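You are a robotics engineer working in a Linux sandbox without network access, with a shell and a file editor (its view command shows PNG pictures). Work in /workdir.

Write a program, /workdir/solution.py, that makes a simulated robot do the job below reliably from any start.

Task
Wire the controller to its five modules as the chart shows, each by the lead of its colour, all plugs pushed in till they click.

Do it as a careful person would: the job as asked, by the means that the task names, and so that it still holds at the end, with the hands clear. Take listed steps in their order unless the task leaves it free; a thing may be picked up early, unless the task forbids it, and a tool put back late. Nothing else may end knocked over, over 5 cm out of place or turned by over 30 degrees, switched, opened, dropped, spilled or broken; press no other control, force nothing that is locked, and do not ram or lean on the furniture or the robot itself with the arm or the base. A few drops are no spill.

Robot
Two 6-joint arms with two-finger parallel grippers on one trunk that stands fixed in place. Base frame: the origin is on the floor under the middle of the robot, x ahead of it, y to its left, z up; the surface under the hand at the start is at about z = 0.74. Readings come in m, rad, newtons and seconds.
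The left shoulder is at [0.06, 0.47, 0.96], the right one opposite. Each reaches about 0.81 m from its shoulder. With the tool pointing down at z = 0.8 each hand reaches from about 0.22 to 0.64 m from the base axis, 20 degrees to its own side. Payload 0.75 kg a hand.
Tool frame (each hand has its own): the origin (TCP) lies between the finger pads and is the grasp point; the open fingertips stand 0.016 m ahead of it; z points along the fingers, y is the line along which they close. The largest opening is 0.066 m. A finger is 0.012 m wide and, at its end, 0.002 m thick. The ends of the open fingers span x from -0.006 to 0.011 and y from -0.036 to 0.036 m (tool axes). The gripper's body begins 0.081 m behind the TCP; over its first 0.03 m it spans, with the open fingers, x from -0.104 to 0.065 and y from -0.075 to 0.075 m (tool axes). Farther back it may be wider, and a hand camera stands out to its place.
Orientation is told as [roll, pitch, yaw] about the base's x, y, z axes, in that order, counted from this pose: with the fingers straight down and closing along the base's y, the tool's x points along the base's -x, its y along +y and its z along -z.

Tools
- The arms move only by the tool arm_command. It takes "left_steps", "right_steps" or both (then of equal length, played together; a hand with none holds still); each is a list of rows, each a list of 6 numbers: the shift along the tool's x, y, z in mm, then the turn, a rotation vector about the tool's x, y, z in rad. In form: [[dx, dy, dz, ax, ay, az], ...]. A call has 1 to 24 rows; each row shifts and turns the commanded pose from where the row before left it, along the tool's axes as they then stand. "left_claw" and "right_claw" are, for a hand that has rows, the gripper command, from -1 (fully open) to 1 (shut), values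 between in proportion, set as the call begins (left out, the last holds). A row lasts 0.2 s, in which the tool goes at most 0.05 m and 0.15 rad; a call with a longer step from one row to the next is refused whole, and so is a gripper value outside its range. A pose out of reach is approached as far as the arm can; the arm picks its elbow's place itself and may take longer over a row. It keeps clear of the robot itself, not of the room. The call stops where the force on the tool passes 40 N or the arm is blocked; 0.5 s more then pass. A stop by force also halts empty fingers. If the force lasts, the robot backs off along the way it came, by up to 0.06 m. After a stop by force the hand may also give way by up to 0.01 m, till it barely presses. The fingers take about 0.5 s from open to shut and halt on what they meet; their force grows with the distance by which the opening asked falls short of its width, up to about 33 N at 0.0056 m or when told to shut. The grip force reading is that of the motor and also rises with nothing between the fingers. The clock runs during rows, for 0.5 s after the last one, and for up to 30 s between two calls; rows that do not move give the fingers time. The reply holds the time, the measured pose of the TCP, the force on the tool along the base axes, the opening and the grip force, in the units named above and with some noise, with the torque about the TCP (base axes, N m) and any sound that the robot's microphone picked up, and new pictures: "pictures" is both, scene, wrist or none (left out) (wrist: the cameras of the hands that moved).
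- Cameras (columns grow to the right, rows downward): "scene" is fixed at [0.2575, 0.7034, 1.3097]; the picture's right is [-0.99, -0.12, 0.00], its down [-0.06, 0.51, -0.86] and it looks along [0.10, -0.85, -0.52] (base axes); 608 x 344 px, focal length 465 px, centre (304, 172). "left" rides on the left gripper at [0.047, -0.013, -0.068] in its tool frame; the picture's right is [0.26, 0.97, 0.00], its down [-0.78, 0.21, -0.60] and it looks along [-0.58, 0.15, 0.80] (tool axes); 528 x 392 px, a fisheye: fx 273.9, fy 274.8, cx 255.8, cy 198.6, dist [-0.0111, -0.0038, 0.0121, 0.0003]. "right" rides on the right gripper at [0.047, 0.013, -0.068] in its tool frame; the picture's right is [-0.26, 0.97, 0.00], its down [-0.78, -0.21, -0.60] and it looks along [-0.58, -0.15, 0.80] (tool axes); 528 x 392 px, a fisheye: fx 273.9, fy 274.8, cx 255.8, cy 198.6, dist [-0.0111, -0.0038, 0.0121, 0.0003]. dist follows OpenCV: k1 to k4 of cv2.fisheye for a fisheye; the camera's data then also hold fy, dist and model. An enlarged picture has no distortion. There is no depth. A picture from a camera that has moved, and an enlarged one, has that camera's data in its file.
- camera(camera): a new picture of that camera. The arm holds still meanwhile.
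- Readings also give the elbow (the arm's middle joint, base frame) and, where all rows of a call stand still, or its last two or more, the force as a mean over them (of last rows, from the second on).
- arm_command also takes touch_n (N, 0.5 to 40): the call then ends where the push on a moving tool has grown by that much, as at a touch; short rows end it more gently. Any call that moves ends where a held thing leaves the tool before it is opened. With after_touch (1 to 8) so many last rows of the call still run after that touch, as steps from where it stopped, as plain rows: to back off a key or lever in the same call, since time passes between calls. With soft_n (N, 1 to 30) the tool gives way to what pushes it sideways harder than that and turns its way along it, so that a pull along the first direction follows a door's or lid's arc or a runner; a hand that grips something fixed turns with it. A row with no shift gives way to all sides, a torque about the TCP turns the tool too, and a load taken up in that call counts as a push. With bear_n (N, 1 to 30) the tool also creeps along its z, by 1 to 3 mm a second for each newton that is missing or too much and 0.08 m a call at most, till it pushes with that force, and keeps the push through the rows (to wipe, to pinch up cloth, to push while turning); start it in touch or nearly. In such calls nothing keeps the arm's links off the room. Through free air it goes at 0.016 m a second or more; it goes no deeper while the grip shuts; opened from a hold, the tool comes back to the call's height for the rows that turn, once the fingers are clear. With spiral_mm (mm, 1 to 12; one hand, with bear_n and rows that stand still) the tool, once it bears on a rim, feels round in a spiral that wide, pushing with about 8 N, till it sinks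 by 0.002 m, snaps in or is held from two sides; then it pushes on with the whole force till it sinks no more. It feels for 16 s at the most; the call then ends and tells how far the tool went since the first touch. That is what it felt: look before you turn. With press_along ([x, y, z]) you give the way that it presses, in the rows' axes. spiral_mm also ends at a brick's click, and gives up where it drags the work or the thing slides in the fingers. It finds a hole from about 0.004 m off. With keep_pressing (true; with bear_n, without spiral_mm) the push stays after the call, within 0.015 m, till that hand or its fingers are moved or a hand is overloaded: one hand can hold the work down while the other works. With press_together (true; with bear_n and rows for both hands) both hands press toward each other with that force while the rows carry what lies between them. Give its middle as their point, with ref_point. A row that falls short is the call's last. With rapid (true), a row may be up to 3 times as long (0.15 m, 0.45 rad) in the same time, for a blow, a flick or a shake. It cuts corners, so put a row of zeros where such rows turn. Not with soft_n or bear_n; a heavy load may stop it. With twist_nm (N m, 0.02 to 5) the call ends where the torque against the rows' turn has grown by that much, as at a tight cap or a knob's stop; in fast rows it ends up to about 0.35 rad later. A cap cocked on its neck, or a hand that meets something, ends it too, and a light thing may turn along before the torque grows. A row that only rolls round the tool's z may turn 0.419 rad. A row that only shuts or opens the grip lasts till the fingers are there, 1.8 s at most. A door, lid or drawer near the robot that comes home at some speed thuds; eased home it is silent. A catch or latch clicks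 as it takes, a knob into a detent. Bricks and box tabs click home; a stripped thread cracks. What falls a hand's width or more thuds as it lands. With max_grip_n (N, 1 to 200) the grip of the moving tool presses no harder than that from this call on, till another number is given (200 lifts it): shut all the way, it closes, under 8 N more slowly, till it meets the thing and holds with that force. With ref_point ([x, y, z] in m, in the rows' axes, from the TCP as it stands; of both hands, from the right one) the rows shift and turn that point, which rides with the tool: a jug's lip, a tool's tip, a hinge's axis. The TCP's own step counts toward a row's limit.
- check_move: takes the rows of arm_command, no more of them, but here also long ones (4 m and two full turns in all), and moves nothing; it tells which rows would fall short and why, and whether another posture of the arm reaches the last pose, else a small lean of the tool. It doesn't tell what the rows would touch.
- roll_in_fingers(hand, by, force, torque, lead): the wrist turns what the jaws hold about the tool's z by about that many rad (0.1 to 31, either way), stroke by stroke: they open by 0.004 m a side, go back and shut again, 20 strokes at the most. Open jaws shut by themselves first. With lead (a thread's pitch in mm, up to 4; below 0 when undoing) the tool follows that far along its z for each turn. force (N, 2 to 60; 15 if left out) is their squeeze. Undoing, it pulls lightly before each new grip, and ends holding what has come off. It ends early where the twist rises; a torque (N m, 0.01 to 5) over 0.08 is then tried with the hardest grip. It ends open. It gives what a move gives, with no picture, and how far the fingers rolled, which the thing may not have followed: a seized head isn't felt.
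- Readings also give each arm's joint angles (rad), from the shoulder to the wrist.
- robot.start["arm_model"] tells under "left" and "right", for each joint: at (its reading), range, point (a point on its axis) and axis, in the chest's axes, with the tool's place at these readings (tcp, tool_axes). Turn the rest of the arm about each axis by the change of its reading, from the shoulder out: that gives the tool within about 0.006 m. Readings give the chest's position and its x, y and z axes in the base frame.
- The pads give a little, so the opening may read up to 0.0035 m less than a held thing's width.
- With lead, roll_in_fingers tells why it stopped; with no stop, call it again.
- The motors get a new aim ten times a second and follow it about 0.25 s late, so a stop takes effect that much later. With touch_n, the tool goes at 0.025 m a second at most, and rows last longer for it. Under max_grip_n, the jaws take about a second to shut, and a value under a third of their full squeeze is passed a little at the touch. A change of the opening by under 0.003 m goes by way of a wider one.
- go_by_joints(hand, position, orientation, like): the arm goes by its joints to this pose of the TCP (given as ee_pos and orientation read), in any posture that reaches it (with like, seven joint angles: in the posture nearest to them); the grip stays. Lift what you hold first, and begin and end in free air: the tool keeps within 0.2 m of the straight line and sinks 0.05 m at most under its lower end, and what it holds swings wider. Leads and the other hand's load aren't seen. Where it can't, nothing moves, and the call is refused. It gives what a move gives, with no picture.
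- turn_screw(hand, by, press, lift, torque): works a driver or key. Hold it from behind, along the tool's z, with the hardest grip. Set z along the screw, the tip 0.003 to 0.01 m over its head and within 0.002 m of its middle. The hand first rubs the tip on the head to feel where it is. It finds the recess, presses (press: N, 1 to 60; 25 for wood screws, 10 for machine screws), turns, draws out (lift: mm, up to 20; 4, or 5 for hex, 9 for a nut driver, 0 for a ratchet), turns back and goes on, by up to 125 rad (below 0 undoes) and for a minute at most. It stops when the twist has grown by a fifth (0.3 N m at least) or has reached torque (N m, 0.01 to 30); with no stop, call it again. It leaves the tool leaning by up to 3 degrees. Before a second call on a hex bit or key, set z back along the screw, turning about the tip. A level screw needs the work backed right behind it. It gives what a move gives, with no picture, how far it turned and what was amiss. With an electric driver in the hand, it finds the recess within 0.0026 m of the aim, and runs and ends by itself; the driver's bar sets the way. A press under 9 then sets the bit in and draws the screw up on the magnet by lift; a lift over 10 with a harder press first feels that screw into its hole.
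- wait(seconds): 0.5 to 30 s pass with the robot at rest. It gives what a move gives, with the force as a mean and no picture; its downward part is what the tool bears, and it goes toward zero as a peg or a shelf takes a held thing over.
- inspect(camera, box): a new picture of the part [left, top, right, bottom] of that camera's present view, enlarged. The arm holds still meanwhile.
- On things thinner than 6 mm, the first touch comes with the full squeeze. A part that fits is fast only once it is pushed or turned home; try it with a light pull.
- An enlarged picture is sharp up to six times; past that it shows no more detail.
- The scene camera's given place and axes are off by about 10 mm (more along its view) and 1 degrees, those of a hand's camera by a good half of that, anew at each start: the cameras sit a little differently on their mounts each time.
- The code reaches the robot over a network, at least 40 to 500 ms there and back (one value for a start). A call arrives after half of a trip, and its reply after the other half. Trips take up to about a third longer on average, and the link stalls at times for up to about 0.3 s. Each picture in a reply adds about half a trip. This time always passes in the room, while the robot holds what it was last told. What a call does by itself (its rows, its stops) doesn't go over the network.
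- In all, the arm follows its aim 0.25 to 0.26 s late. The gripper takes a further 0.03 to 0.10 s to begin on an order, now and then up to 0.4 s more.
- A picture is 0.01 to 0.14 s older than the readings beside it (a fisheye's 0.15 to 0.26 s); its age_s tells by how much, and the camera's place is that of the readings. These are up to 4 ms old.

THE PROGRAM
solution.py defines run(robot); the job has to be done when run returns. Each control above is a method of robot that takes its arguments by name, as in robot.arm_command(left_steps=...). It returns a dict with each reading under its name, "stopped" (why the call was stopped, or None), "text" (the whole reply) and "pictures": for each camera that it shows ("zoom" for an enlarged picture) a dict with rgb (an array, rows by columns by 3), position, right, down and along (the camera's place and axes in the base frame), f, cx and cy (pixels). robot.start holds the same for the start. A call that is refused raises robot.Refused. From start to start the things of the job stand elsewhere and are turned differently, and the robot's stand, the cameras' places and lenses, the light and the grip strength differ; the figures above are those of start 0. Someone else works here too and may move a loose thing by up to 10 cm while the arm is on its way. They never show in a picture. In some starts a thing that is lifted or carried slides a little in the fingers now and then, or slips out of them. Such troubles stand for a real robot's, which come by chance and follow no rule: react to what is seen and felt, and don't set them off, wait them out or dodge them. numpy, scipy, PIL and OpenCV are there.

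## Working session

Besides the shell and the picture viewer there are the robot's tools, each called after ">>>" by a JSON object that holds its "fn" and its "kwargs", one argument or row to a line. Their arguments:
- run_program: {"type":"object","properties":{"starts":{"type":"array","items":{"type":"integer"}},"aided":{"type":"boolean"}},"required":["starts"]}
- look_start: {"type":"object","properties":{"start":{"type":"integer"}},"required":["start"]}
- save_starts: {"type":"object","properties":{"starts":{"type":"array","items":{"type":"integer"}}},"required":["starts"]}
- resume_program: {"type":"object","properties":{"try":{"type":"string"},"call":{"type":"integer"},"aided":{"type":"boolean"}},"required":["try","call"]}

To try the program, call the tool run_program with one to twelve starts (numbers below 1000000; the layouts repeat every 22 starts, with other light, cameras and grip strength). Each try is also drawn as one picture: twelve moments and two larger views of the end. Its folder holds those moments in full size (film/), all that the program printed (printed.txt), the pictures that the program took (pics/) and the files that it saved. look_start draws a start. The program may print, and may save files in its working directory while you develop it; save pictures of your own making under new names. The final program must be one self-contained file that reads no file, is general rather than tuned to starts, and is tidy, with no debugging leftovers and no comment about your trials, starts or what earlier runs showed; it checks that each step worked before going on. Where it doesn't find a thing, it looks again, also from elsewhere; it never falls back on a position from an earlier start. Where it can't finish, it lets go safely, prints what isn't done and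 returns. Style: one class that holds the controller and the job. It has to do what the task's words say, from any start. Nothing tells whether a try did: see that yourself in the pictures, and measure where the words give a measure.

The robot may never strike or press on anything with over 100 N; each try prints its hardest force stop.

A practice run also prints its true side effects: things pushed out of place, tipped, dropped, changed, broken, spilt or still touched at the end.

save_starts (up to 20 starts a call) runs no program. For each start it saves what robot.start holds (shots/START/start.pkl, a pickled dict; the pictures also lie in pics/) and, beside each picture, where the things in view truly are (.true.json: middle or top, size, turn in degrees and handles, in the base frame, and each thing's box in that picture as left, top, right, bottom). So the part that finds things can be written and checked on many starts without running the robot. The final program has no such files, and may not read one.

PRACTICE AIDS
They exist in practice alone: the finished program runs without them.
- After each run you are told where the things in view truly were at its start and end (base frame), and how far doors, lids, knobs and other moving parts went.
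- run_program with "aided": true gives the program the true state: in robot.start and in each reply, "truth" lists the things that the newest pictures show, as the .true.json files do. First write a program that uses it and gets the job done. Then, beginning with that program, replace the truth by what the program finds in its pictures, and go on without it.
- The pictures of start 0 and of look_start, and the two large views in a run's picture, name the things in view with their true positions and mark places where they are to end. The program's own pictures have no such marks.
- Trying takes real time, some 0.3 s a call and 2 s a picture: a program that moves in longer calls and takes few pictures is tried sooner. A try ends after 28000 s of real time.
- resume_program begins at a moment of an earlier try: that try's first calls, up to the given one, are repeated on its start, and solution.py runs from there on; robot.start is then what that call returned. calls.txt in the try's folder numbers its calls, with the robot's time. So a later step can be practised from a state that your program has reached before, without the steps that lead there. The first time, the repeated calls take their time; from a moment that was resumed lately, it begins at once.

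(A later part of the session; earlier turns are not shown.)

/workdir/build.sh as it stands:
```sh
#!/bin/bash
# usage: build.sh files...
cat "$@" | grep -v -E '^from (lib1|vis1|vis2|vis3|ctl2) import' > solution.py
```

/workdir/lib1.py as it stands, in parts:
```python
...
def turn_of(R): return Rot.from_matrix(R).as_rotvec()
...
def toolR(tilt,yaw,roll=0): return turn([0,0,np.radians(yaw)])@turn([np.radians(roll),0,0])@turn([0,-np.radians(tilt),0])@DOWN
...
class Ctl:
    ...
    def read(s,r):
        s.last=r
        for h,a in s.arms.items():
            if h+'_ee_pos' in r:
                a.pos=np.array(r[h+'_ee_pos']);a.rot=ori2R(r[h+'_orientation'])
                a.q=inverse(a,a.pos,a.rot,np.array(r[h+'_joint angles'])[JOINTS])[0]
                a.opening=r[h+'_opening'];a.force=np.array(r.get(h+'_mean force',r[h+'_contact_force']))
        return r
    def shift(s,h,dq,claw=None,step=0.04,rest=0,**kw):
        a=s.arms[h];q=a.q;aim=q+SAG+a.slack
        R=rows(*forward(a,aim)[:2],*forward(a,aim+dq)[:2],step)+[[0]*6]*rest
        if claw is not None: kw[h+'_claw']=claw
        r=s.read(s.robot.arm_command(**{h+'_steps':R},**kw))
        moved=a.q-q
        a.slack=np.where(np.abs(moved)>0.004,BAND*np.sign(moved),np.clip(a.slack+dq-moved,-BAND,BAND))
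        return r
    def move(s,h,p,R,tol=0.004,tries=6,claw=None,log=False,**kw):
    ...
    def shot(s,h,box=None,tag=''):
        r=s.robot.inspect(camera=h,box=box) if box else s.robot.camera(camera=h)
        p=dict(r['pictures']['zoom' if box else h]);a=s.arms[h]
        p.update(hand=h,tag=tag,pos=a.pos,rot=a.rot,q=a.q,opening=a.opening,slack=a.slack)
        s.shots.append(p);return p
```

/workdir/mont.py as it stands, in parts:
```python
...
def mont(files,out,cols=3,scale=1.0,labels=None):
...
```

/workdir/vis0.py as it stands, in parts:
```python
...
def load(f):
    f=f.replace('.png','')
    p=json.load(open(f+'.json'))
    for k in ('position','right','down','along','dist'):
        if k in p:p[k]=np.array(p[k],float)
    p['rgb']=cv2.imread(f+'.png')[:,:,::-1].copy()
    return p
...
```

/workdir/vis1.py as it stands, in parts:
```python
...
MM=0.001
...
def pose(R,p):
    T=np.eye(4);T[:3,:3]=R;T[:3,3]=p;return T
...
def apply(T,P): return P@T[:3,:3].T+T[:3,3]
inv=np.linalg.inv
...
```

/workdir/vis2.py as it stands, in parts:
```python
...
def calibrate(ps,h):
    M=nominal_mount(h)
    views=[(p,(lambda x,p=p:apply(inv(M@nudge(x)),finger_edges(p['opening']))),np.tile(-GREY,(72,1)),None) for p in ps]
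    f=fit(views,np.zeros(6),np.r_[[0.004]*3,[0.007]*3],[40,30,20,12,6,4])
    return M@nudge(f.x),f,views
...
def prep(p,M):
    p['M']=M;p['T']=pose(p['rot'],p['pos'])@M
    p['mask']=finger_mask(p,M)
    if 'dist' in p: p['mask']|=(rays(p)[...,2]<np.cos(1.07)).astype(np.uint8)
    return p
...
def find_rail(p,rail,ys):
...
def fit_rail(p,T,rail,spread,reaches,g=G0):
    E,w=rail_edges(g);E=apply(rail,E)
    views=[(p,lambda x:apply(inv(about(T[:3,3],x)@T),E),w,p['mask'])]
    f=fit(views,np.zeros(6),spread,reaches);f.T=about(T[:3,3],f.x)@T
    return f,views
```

```bash
cd /workdir && cat > e1.py <<'E'
from vis2 import *
RAIL=pose(np.eye(3),[0.525,0.09,0.780])
GRIP=np.array([2,0,11.5])*MM
def run(robot):
    c=Ctl(robot);h='left';a=c.arms[h];log=open('log.txt','w')
    def say(*x): print(*x,file=log,flush=True)
    c.move('right',[0.30,-0.40,1.05],toolR(0,0),tries=1)
    c.move(h,[0.30,0.12,0.92],toolR(0,0),tries=2)
    p1=c.shot(h,[110,10,430,330]);c.shift(h,np.zeros(6),claw=0,rest=4);p2=c.shot(h,[150,50,390,290])
    M,f,_=calibrate([p1,p2],h);say('mount',f.x*1000,f.hits,f.seen)
    c.move(h,[0.36,0.08,0.9],toolR(25,0),claw=-1,tries=2)
    p=prep(c.shot(h),M)
    sc,y,T=find_rail(p,RAIL,np.arange(-0.03,0.031,0.004));T=pose(np.eye(3),[0,-y,0])@T
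    f,v=fit_rail(p,T,RAIL,np.r_[[0.012]*3,[0.04]*3],[12,12,10,8,6,5,4,3])
    E=inv(pose(p['rot'],p['pos']))@f.T@inv(M);say('E',E[:3,3]*1000,np.degrees(turn_of(E[:3,:3])),f.hits,f.seen)
    def go(pt,R,**k):
        T=pose(R,np.array(pt)-R@GRIP)@inv(E);n=c.move(h,T[:3,3],T[:3,:3],**k)
        say('go',n,(a.pos-T[:3,3])*1000,a.force,a.opening)
    yaw=-19;d=np.array([np.cos(np.radians(yaw)),np.sin(np.radians(yaw)),0])
    g=np.array([0.400,0.157,0.7475])-0.004*d
    go(g+[0,0,0.04],toolR(20,yaw),claw=0)
    c.shot(h,[150,50,390,290],'pre')
    go(g+[0,0,0.012],toolR(20,yaw),tol=0.002)
    c.shot(h,[150,50,390,290],'pre')
    go(g,toolR(20,yaw),tol=0.002,tries=3)
    c.shot(h,[150,50,390,290],'at')
    r=c.shift(h,np.zeros(6),claw=1,rest=5);say(r['text'])
    c.shot(h,[150,50,390,290],'closed')
    go(g+[0,0,0.04],toolR(20,yaw),tries=1)
    c.shot(h,[150,50,390,290],'lifted')
    sock=apply(RAIL,np.array([0,0.04,0]))
    go(sock-[0.029+0.03,0,0],toolR(20,0),tol=0.002)
    c.shot(h,[150,50,390,290],'front');c.shot(h,None,'front')
    go(sock-[0.029+0.008,0,0],toolR(20,0),tol=0.0015)
    c.shot(h,[150,50,390,290],'near');c.shot(h,None,'near')
    fw=toolR(20,0).T@[1,0,0]
    r=c.read(robot.arm_command(left_steps=[[0]*6]*3,bear_n=15,spiral_mm=5,press_along=fw.tolist()));say(r['text'])
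    c.shot(h,[150,50,390,290],'in');c.shot(h,None,'in')
    robot.camera(camera='scene')
    pickle.dump((c.shots,M,E),open('shots.pkl','wb'))
E
./build.sh lib1.py vis1.py vis2.py e1.py; python3 -c "import solution"
```

```text
(no output)
```

>>> {"fn": "run_program", "kwargs": {
  "starts": [18]
}}

```text
start 18: the program ran to its end; ended at 28 s after 33 calls; force stops 0; side effects: io green lead b is still touched; picture: runs/010_start18/film.png
truly, at the start (base frame, m): green lead middle [0.303, 0.22, 0.743]; green plug middle [0.418, 0.209, 0.747], turned -109.0 degrees; green plug middle [0.4, 0.157, 0.747], turned -109.0 degrees; white lead middle [0.353, -0.033, 0.743]; white plug middle [0.467, -0.022, 0.747], turned -98.0 degrees; white plug middle [0.46, -0.075, 0.747], turned -98.0 degrees; black lead middle [0.282, -0.177, 0.743]; black plug middle [0.38, -0.118, 0.747], turned -72.0 degrees; black plug middle [0.397, -0.169, 0.747], turned -72.0 degrees; yellow lead middle [0.3, 0.345, 0.743]; yellow plug middle [0.414, 0.331, 0.747], turned -110.0 degrees; yellow plug middle [0.396, 0.28, 0.747], turned -110.0 degrees; red lead middle [0.355, 0.101, 0.743]; red plug middle [0.469, 0.085, 0.747], turned -112.0 degrees; red plug middle [0.449, 0.034, 0.747], turned -112.0 degrees; top cover middle [0.433, -0.305, 0.747], turned -90.0 degrees
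truly, at the end (base frame, m): green lead middle [0.37, 0.131, 0.754]; green plug middle [0.424, 0.217, 0.748], turned -71.0 degrees; green plug middle [0.508, 0.13, 0.781], turned -90.0 degrees; white lead middle [0.353, -0.033, 0.743]; white plug middle [0.467, -0.022, 0.747], turned -98.0 degrees; white plug middle [0.46, -0.075, 0.747], turned -98.0 degrees; black lead middle [0.282, -0.177, 0.743]; black plug middle [0.38, -0.118, 0.747], turned -72.0 degrees; black plug middle [0.397, -0.169, 0.747], turned -72.0 degrees; yellow lead middle [0.3, 0.345, 0.743]; yellow plug middle [0.396, 0.28, 0.747], turned -110.0 degrees; red lead middle [0.355, 0.101, 0.743]; red plug middle [0.469, 0.084, 0.747], turned -112.0 degrees; red plug middle [0.449, 0.034, 0.747], turned -112.0 degrees; lamp core middle [0.343, -0.405, 0.752], turned -90.0 degrees; lamp core middle [0.348, -0.465, 0.752], turned -90.0 degrees
```

```bash
cd /workdir && cat runs/010_start18/log.txt && cat > show.py <<'E'
import sys,pickle,mont,numpy as np
S=pickle.load(open(sys.argv[1],'rb'))
if isinstance(S,tuple):S=S[0]
a,b=int(sys.argv[2]),int(sys.argv[3])
cols=int(sys.argv[4]) if len(sys.argv)>4 else 4
sc=float(sys.argv[5]) if len(sys.argv)>5 else 0.8
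mont.mont([np.ascontiguousarray(p['rgb'][::-1,::-1,::-1]) for p in S[a:b]],'tmp/m.png',cols,sc,[f"{a+i} {p['tag']}" for i,p in enumerate(S[a:b])])
E
python3 show.py runs/010_start18/shots.pkl 3 20
```

```text
mount [-1.0204  5.2853  1.1566 -5.6537  0.8467  2.1588] 143 143
E [-3.0559  0.9789  2.8186] [-1.7454  0.4741  2.4638] 227 227
go 2 [ 0.4682 -1.946   1.1943] [-2.7  2.9  1. ] 0.0329
go 2 [0.1682 0.254  1.5943] [ 2.6 -3.9 -3.4] 0.0329
go 3 [-0.4318  0.654   0.2943] [ 4.4 -2.8 -3.8] 0.0329
time_s: 16.6
left_ee_pos: [0.3894, 0.1593, 0.7615]
left_orientation: [-0.05, -0.363, -0.286]
left_contact_force: [4.0, -2.9, 0.0]
left_mean force: [3.5, -2.96, -0.51]
left_torque: [0.03, 0.0, 0.0]
left_opening: 0.0133
left_gripper_force: 33.1
left_joint angles: [0.817, 0.538, 0.0, 1.957, -0.422, 0.335, 0.897]
left_elbow: [0.2, 0.3209, 1.187]
right_ee_pos: [0.2972, -0.4, 1.054]
right_orientation: [0.002, -0.014, -0.002]
right_contact_force: [2.4, 0.6, 0.2]
right_mean force: [1.73, 1.12, 0.84]
right_torque: [-0.02, 0.0, -0.04]
right_opening: 0.066
right_gripper_force: 0.1
right_joint angles: [0.29, -0.379, 0.0, 1.972, -0.003, 1.534, 0.291]
right_elbow: [0.0068, -0.4861, 1.2609]
left joints allow a turn about the tool's z of: [3.84, -2.094]
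chest position: [-0.0, -0.0, 0.9601]
chest axes: [[1.0, 0.0, 0.0], [0.0, 1.0, 0.0], [0.0, 0.0, 1.0]]
go 1 [ 0.6682 -3.346   1.7943] [ 0.3  0.2 -2.9] 0.0133
go 2 [-0.2273  0.224   0.0943] [ 0.6 -0.4 -3.8] 0.0133
go 2 [0.5727 0.024  0.2943] [-6.4  4.4  1. ] 0.0133
time_s: 27.0
left_ee_pos: [0.4971, 0.1282, 0.7931]
left_orientation: [-0.026, -0.325, 0.035]
left_contact_force: [0.3, -2.6, 2.5]
left_mean force: [-11.8, 6.9, 3.25]
left_torque: [0.05, 0.03, 0.05]
left_opening: 0.0133
left_gripper_force: 33.1
left_joint angles: [0.737, 0.75, 0.0, 1.368, -0.29, 0.789, 0.948]
left_elbow: [0.2439, 0.3029, 1.139]
right_ee_pos: [0.2971, -0.4003, 1.0539]
right_orientation: [0.002, -0.016, -0.004]
right_contact_force: [0.4, 1.4, 0.3]
right_mean force: [1.28, 0.92, 0.23]
right_torque: [-0.03, 0.06, -0.04]
right_opening: 0.066
right_gripper_force: 0.0
right_joint angles: [0.288, -0.379, 0.0, 1.974, -0.003, 1.532, 0.29]
right_elbow: [0.0068, -0.4861, 1.2609]
left joints allow a turn about the tool's z of: [4.014, -2.094]
the left tool went since the first touch: [0.0085, 0.0015, -0.0002]
chest position: [-0.0001, -0.0, 0.9601]
chest axes: [[1.0, 0.0, 0.0002], [0.0, 1.0, 0.0], [-0.0002, 0.0, 1.0]]
heard: snap
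stopped in row 3 (left hand): it sank and bears again, or is held from two sides; the commanded pose is now the measured one
```

View /workdir/tmp/m.png

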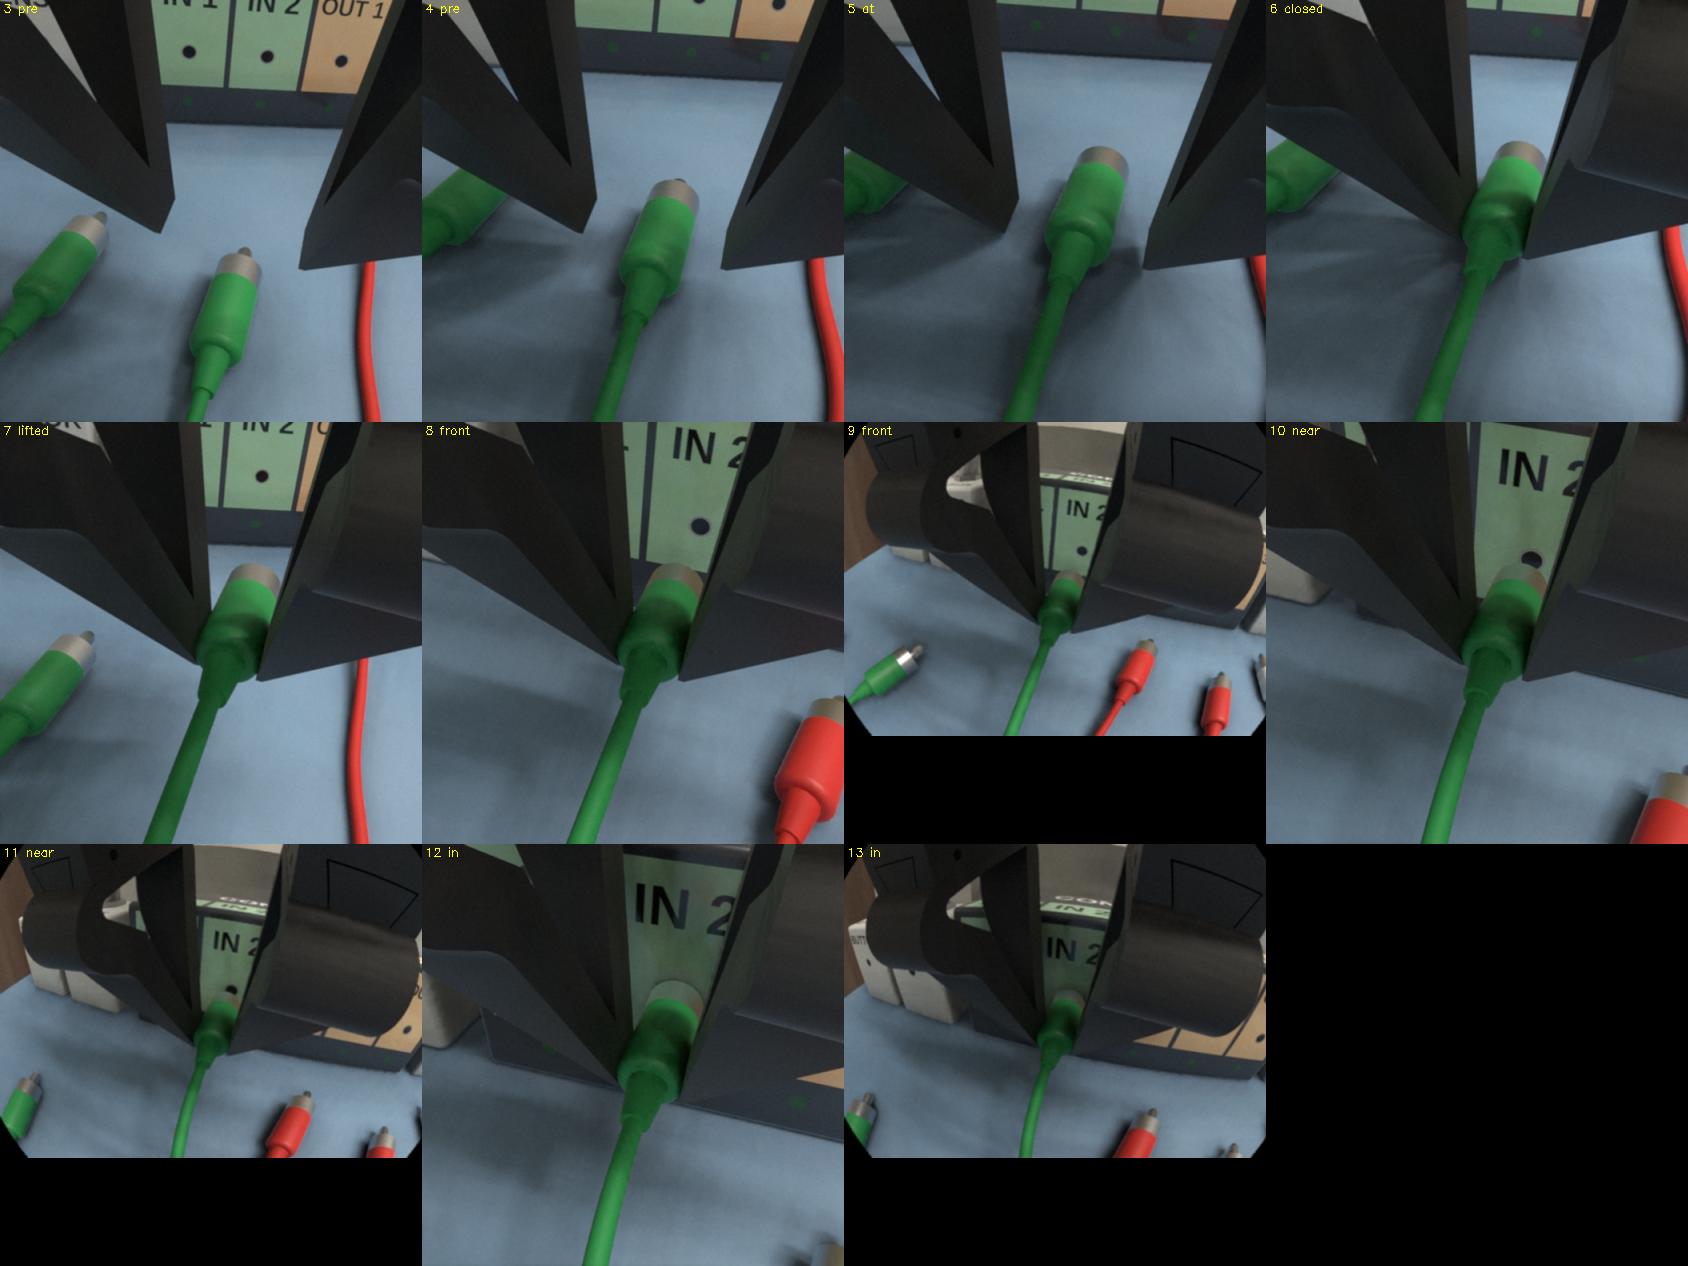

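View /workdir/runs/010_start18/film.png

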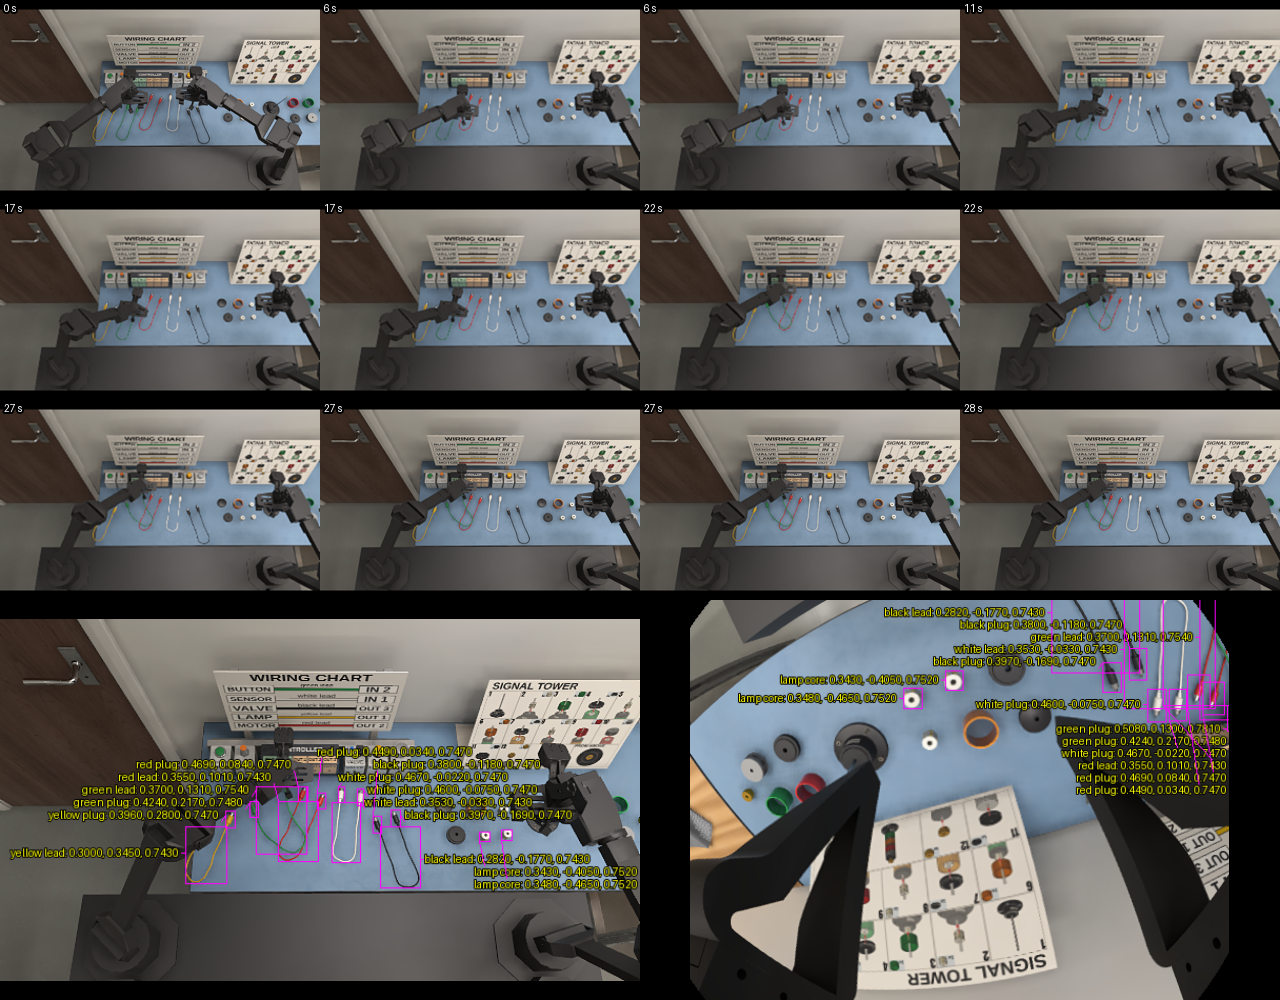

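```bash
cd /workdir && cat runs/010_start18/calls.txt | tail -8; ls runs/010_start18/film runs/010_start18/pics
```

```text
26 21.2 s arm_command
27 22.0 s arm_command
28 22.1 s inspect
29 22.3 s camera
30 27.0 s arm_command
31 27.1 s inspect
32 27.3 s camera
33 27.5 s camera
runs/010_start18/film:
00_0s.png
01_6s.png
02_6s.png
03_11s.png
04_17s.png
05_17s.png
06_22s.png
07_22s.png
08_27s.png
09_27s.png
10_27s.png
11_28s.png

runs/010_start18/pics:
000_left.json
000_left.png
000_right.json
000_right.png
000_scene.json
000_scene.png
003_zoom.json
003_zoom.png
006_zoom.json
006_zoom.png
008_left.json
008_left.png
011_zoom.json
011_zoom.png
015_zoom.json
015_zoom.png
019_zoom.json
019_zoom.png
022_zoom.json
022_zoom.png
024_zoom.json
024_zoom.png
027_zoom.json
027_zoom.png
028_left.json
028_left.png
032_zoom.json
032_zoom.png
033_left.json
033_left.png
036_zoom.json
036_zoom.png
037_left.json
037_left.png
038_scene.json
038_scene.png
```

```bash
cd /workdir && cat > e2.py <<'E'
from vis2 import *
def run(robot):
    log=open('log.txt','w')
    def say(*x): print(*x,file=log,flush=True)
    def rep(tag,r):
        t=r['text'].split('\n')
        say(tag,r['left_ee_pos'],r['left_orientation'],r['left_contact_force'],r.get('left_mean force'),r['left_opening'],[l for l in t if 'heard' in l or 'went' in l],r['stopped'])
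    say(list(robot.start.keys()))
    fw=toolR(20,0).T@[1,0,0]
    rep('start',robot.start)
    r=robot.arm_command(left_steps=[[0]*6]*8,bear_n=25,press_along=fw.tolist());rep('25',r);say(list(r.keys()))
    for i in range(16):
        r=robot.arm_command(left_steps=[[*(-fw*2),0,0,0],[0]*6,[0]*6]);rep('pull',r)
    robot.inspect(camera='left',box=[150,50,390,290])
E
./build.sh lib1.py vis1.py vis2.py e2.py; python3 -c "import solution"
```

```text
(no output)
```

>>> {"fn": "resume_program", "kwargs": {
  "try": "010_start18",
  "call": 30
}}

```text
start 18: the program ran to its end; ended at 49 s after 18 calls; force stops 1, the hardest at 40 N; side effects: io green lead b is still touched; picture: runs/011_start18/film.png
truly, at the start (base frame, m): green lead middle [0.303, 0.22, 0.743]; green plug middle [0.418, 0.209, 0.747], turned -109.0 degrees; green plug middle [0.4, 0.157, 0.747], turned -109.0 degrees; white lead middle [0.353, -0.033, 0.743]; white plug middle [0.467, -0.022, 0.747], turned -98.0 degrees; white plug middle [0.46, -0.075, 0.747], turned -98.0 degrees; black lead middle [0.282, -0.177, 0.743]; black plug middle [0.38, -0.118, 0.747], turned -72.0 degrees; black plug middle [0.397, -0.169, 0.747], turned -72.0 degrees; yellow lead middle [0.3, 0.345, 0.743]; yellow plug middle [0.414, 0.331, 0.747], turned -110.0 degrees; yellow plug middle [0.396, 0.28, 0.747], turned -110.0 degrees; red lead middle [0.355, 0.101, 0.743]; red plug middle [0.469, 0.085, 0.747], turned -112.0 degrees; red plug middle [0.449, 0.034, 0.747], turned -112.0 degrees; top cover middle [0.433, -0.305, 0.747], turned -90.0 degrees
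truly, at the end (base frame, m): green lead middle [0.353, 0.131, 0.75]; green plug middle [0.425, 0.217, 0.748], turned -64.0 degrees; green plug middle [0.477, 0.132, 0.773], turned -91.0 degrees; white lead middle [0.353, -0.033, 0.743]; white plug middle [0.467, -0.022, 0.747], turned -98.0 degrees; white plug middle [0.46, -0.075, 0.747], turned -98.0 degrees; black lead middle [0.282, -0.177, 0.743]; black plug middle [0.38, -0.118, 0.747], turned -72.0 degrees; black plug middle [0.397, -0.169, 0.747], turned -72.0 degrees; yellow lead middle [0.3, 0.345, 0.743]; yellow plug middle [0.414, 0.331, 0.747], turned -110.0 degrees; yellow plug middle [0.396, 0.28, 0.747], turned -110.0 degrees; red lead middle [0.355, 0.101, 0.743]; red plug middle [0.469, 0.084, 0.747], turned -112.0 degrees; red plug middle [0.449, 0.034, 0.747], turned -112.0 degrees; lamp core middle [0.343, -0.405, 0.752], turned -90.0 degrees
```

```bash
cd /workdir && cat runs/011_start18/log.txt; cat > t6.py <<'E'
import json,glob,cv2,numpy as np,mont
col={'green':(0,200,0),'white':(255,255,255),'black':(0,0,0),'yellow':(0,220,220),'red':(0,0,255)}
ims=[]
for s in range(22):
    T={}
    for f in glob.glob(f'shots/{s}/**/*.true.json',recursive=True):
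        d=json.load(open(f))
        for t in (d if isinstance(d,list) else d.get('things',d)):
            T[t['name'],tuple(t['centre'])]=t
    cov=[t for t in T.values() if t['name']=='top cover']
    y0=cov[0]['centre'][1]+0.395 if cov else None
    im=np.full((190,380,3),(150,120,90),np.uint8)
    yy=y0 if y0 is not None else 0.05
    uv=lambda x,y:(int((0.31-(y-yy))*500),int((0.56-x)*500))
    cv2.line(im,uv(0.523,yy+0.24),uv(0.523,yy-0.3),(50,50,50),2);cv2.line(im,uv(0.56,0),uv(0.19,0),(180,180,180),1)
    for y in (214,150,80,40,0,-40,-80,-148,-210,-272): cv2.circle(im,uv(0.528,yy+y/1000),2,(0,0,0),-1)
    for t in T.values():
        n=t['name'].split();c=t['centre']
        if n[-1]=='plug':
            a=np.radians(t['yaw']+90);d=np.array([np.cos(a),np.sin(a)])
            cv2.line(im,uv(*(c[:2]-d*0.015)),uv(*(c[:2]+d*0.015)),col[n[0]],6);cv2.line(im,uv(*(c[:2]-d*0.16)),uv(*c[:2]),col[n[0]],1)
        elif n[-1]!='lead': cv2.circle(im,uv(*c[:2]),int(t['size'][0]*250),(200,0,200),1)
    cv2.putText(im,f'{s} y0={y0 if y0 is None else round(y0,3)}',(200,185),0,0.45,(255,255,255),1)
    im[-1]=0;im[:,-1]=0
    ims.append(im)
mont.mont(ims,'tmp/m.png',4,1.1)
E
python3 t6.py
```

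```text
['stopped', 'text', 'time_s', 'left_ee_pos', 'left_orientation', 'left_contact_force', 'left_mean force', 'left_torque', 'left_opening', 'left_gripper_force', 'left_joint angles', 'left_elbow', 'right_ee_pos', 'right_orientation', 'right_contact_force', 'right_mean force', 'right_torque', 'right_opening', 'right_gripper_force', 'right_joint angles', 'right_elbow', "left joints allow a turn about the tool's z of", 'the left tool went since the first touch', 'chest position', 'chest axes', 'heard', 'stopped in row 3 (left hand)', 'pictures', 'arm_model']
start [0.4972, 0.1284, 0.7932] [-0.026, -0.325, 0.035] [0.8, -2.0, 3.0] [-11.58, 7.04, 3.1] 0.0133 ['the left tool went since the first touch: [0.0085, 0.0015, -0.0002]', 'heard: snap'] stopped in row 3 (left hand): it sank and bears again, or is held from two sides; the commanded pose is now the measured one
25 [0.4984, 0.1271, 0.7892] [0.007, -0.278, 0.03] [0.0, -2.5, 4.0] [-18.08, 11.71, 8.58] 0.0136 [] stopped in row 7 (left hand): the force on the tool passed its limit at 40 N (the readings are from after the stop); the commanded pose is now the measured one
['stopped', 'text', 'time_s', 'left_ee_pos', 'left_orientation', 'left_contact_force', 'left_mean force', 'left_torque', 'left_opening', 'left_gripper_force', 'left_joint angles', 'left_elbow', 'right_ee_pos', 'right_orientation', 'right_contact_force', 'right_mean force', 'right_torque', 'right_opening', 'right_gripper_force', 'right_joint angles', 'right_elbow', "left joints allow a turn about the tool's z of", 'chest position', 'chest axes', 'stops so far', 'stopped in row 7 (left hand)', 'pictures']
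pull [0.4981, 0.1276, 0.7892] [0.005, -0.283, 0.029] [0.8, 0.2, 1.1] [3.19, -2.57, 1.85] 0.0136 [] None
pull [0.4981, 0.1278, 0.7892] [0.005, -0.281, 0.029] [3.9, -1.6, -0.3] [4.12, -2.71, 0.24] 0.0136 [] None
pull [0.4981, 0.1279, 0.7891] [0.004, -0.284, 0.03] [7.9, -5.9, -0.1] [7.78, -5.6, 0.28] 0.0136 [] None
pull [0.4979, 0.1281, 0.7892] [0.0, -0.288, 0.03] [8.2, -7.1, -1.4] [9.79, -6.61, -1.13] 0.0133 [] None
pull [0.4979, 0.1282, 0.7892] [-0.002, -0.293, 0.03] [13.4, -8.2, -2.0] [11.5, -7.96, -1.8] 0.0133 [] None
pull [0.4977, 0.1284, 0.7893] [-0.004, -0.295, 0.032] [15.2, -9.1, -4.0] [14.3, -9.4, -3.42] 0.0133 [] None
pull [0.4975, 0.1287, 0.7896] [-0.005, -0.3, 0.032] [15.8, -10.5, -4.7] [16.96, -10.83, -4.75] 0.0133 [] None
pull [0.4967, 0.1288, 0.7899] [-0.009, -0.304, 0.031] [17.9, -12.2, -5.9] [18.44, -11.65, -5.47] 0.0133 [] None
pull [0.4943, 0.1288, 0.7899] [-0.007, -0.302, 0.033] [17.7, -10.6, -5.5] [17.88, -10.89, -5.43] 0.0133 [] None
pull [0.4798, 0.129, 0.7843] [0.016, -0.274, 0.024] [4.8, -4.2, -2.6] [5.07, -3.72, -2.24] 0.0133 ['heard: pop'] None
pull [0.4777, 0.1296, 0.7828] [0.017, -0.27, 0.026] [6.0, -4.7, -2.4] [6.05, -4.69, -2.9] 0.0133 [] None
pull [0.4754, 0.1308, 0.7826] [0.017, -0.267, 0.028] [7.2, -5.2, -3.6] [6.0, -5.32, -3.14] 0.0133 [] None
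pull [0.4733, 0.1307, 0.7833] [0.017, -0.269, 0.028] [5.4, -5.0, -2.8] [5.96, -5.07, -2.87] 0.0133 [] None
pull [0.4712, 0.1301, 0.7834] [0.017, -0.269, 0.028] [5.5, -5.3, -3.3] [5.56, -5.31, -3.0] 0.0133 [] None
pull [0.4693, 0.1298, 0.7839] [0.017, -0.269, 0.028] [5.7, -4.7, -2.6] [5.82, -4.68, -3.18] 0.0133 [] None
pull [0.4676, 0.1297, 0.7837] [0.017, -0.269, 0.028] [5.5, -4.8, -2.2] [5.42, -4.56, -2.72] 0.0133 [] None
```

View /workdir/tmp/m.png

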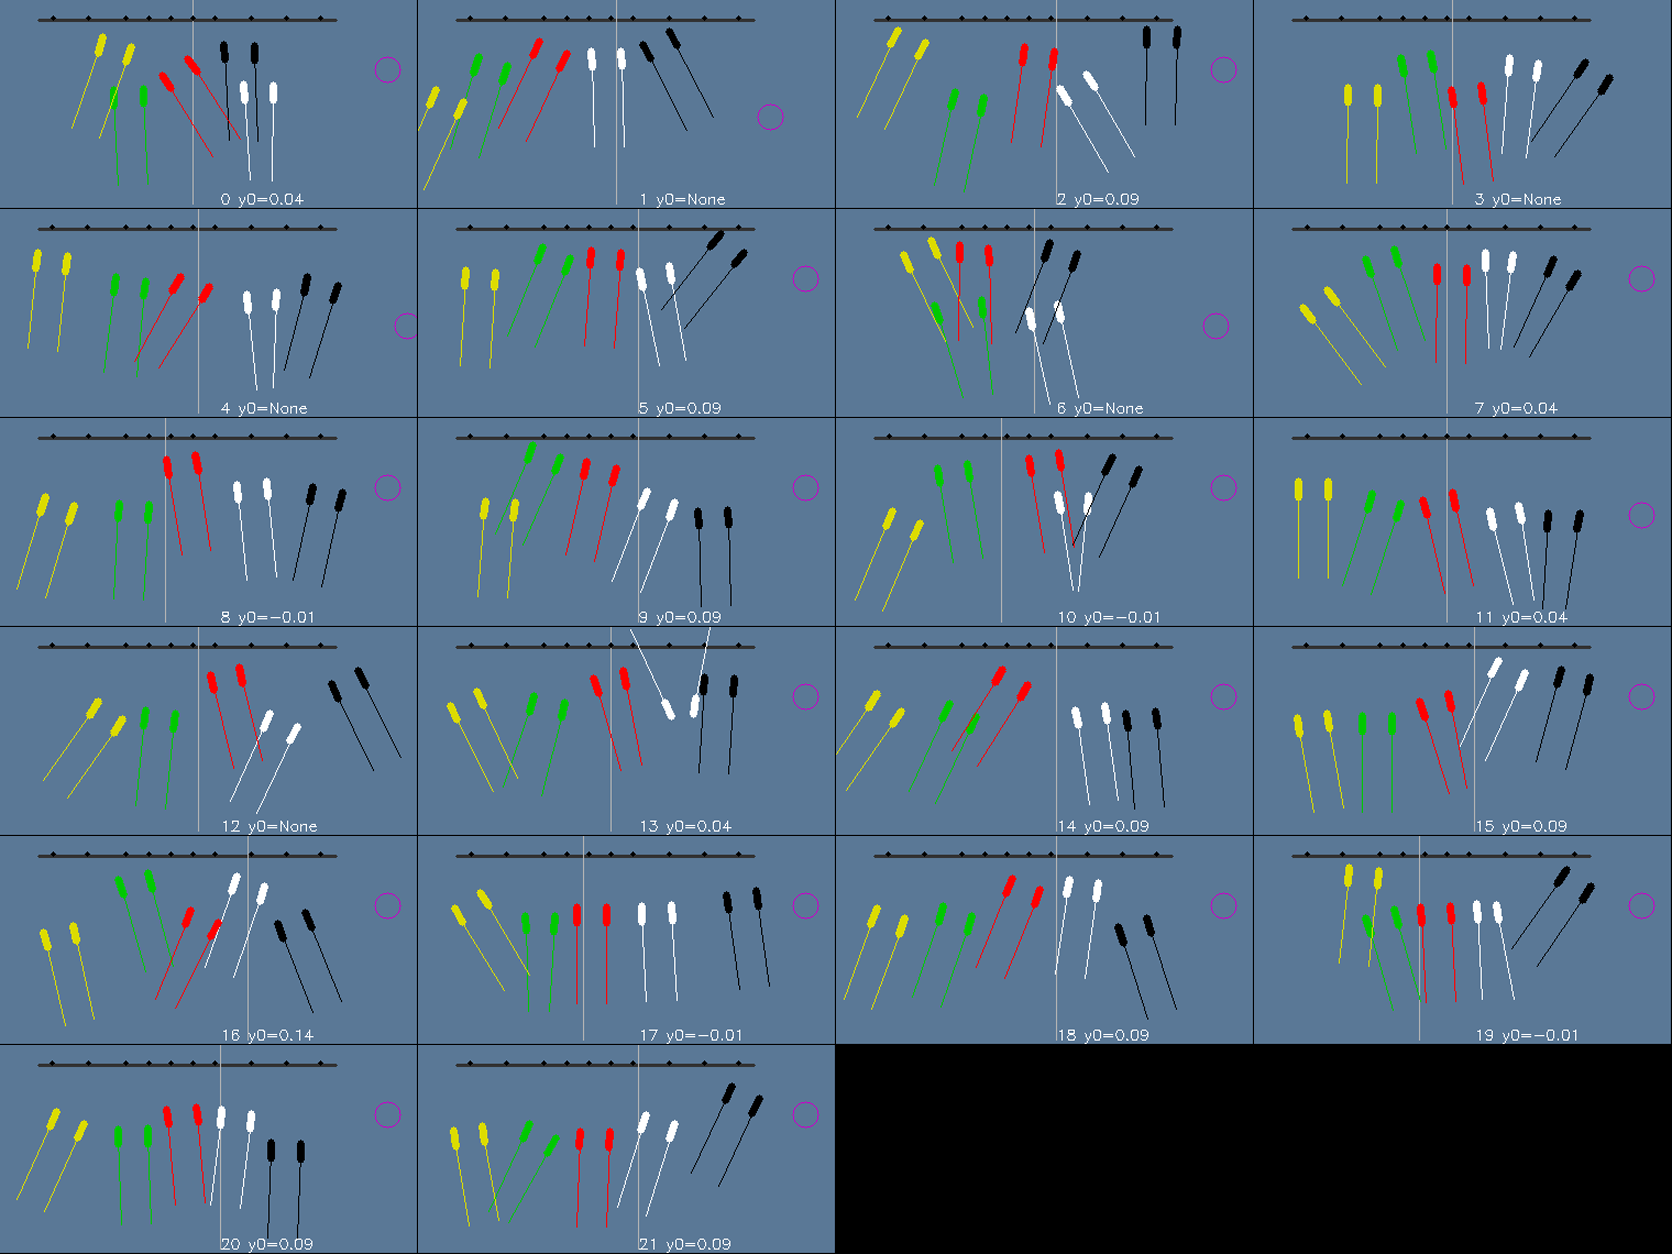

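```bash
cd /workdir && cat > e3.py <<'E'
from vis2 import *
def run(robot):
    c=Ctl(robot)
    for h,s in (('left',1),('right',-1)): c.move(h,[0.30,s*0.38,1.05],toolR(0,0),tries=1)
    for h,s in (('left',1),('right',-1)):
        c.move(h,[0.30,s*0.12,0.92],toolR(0,0),tries=1)
        c.shot(h,[110,10,430,330],'finger');c.shift(h,np.zeros(6),claw=0,rest=4);c.shot(h,[150,50,390,290],'finger')
        c.move(h,[0.33,0.05+s*0.03,0.88],toolR(35,0),claw=-1,tries=1);c.shot(h,None,'rail')
        for y in ((0.08,0.24) if s>0 else (-0.02,-0.18)):
            c.move(h,[0.37,y,0.90],toolR(10,0),tries=1);c.shot(h,None,'survey')
        c.move(h,[0.30,s*0.38,1.05],toolR(0,0),tries=1)
    pickle.dump((c.shots,robot.start['arm_model']),open('shots.pkl','wb'))
E
./build.sh lib1.py vis1.py vis2.py e3.py; python3 -c "import solution"
```

```text
(no output)
```

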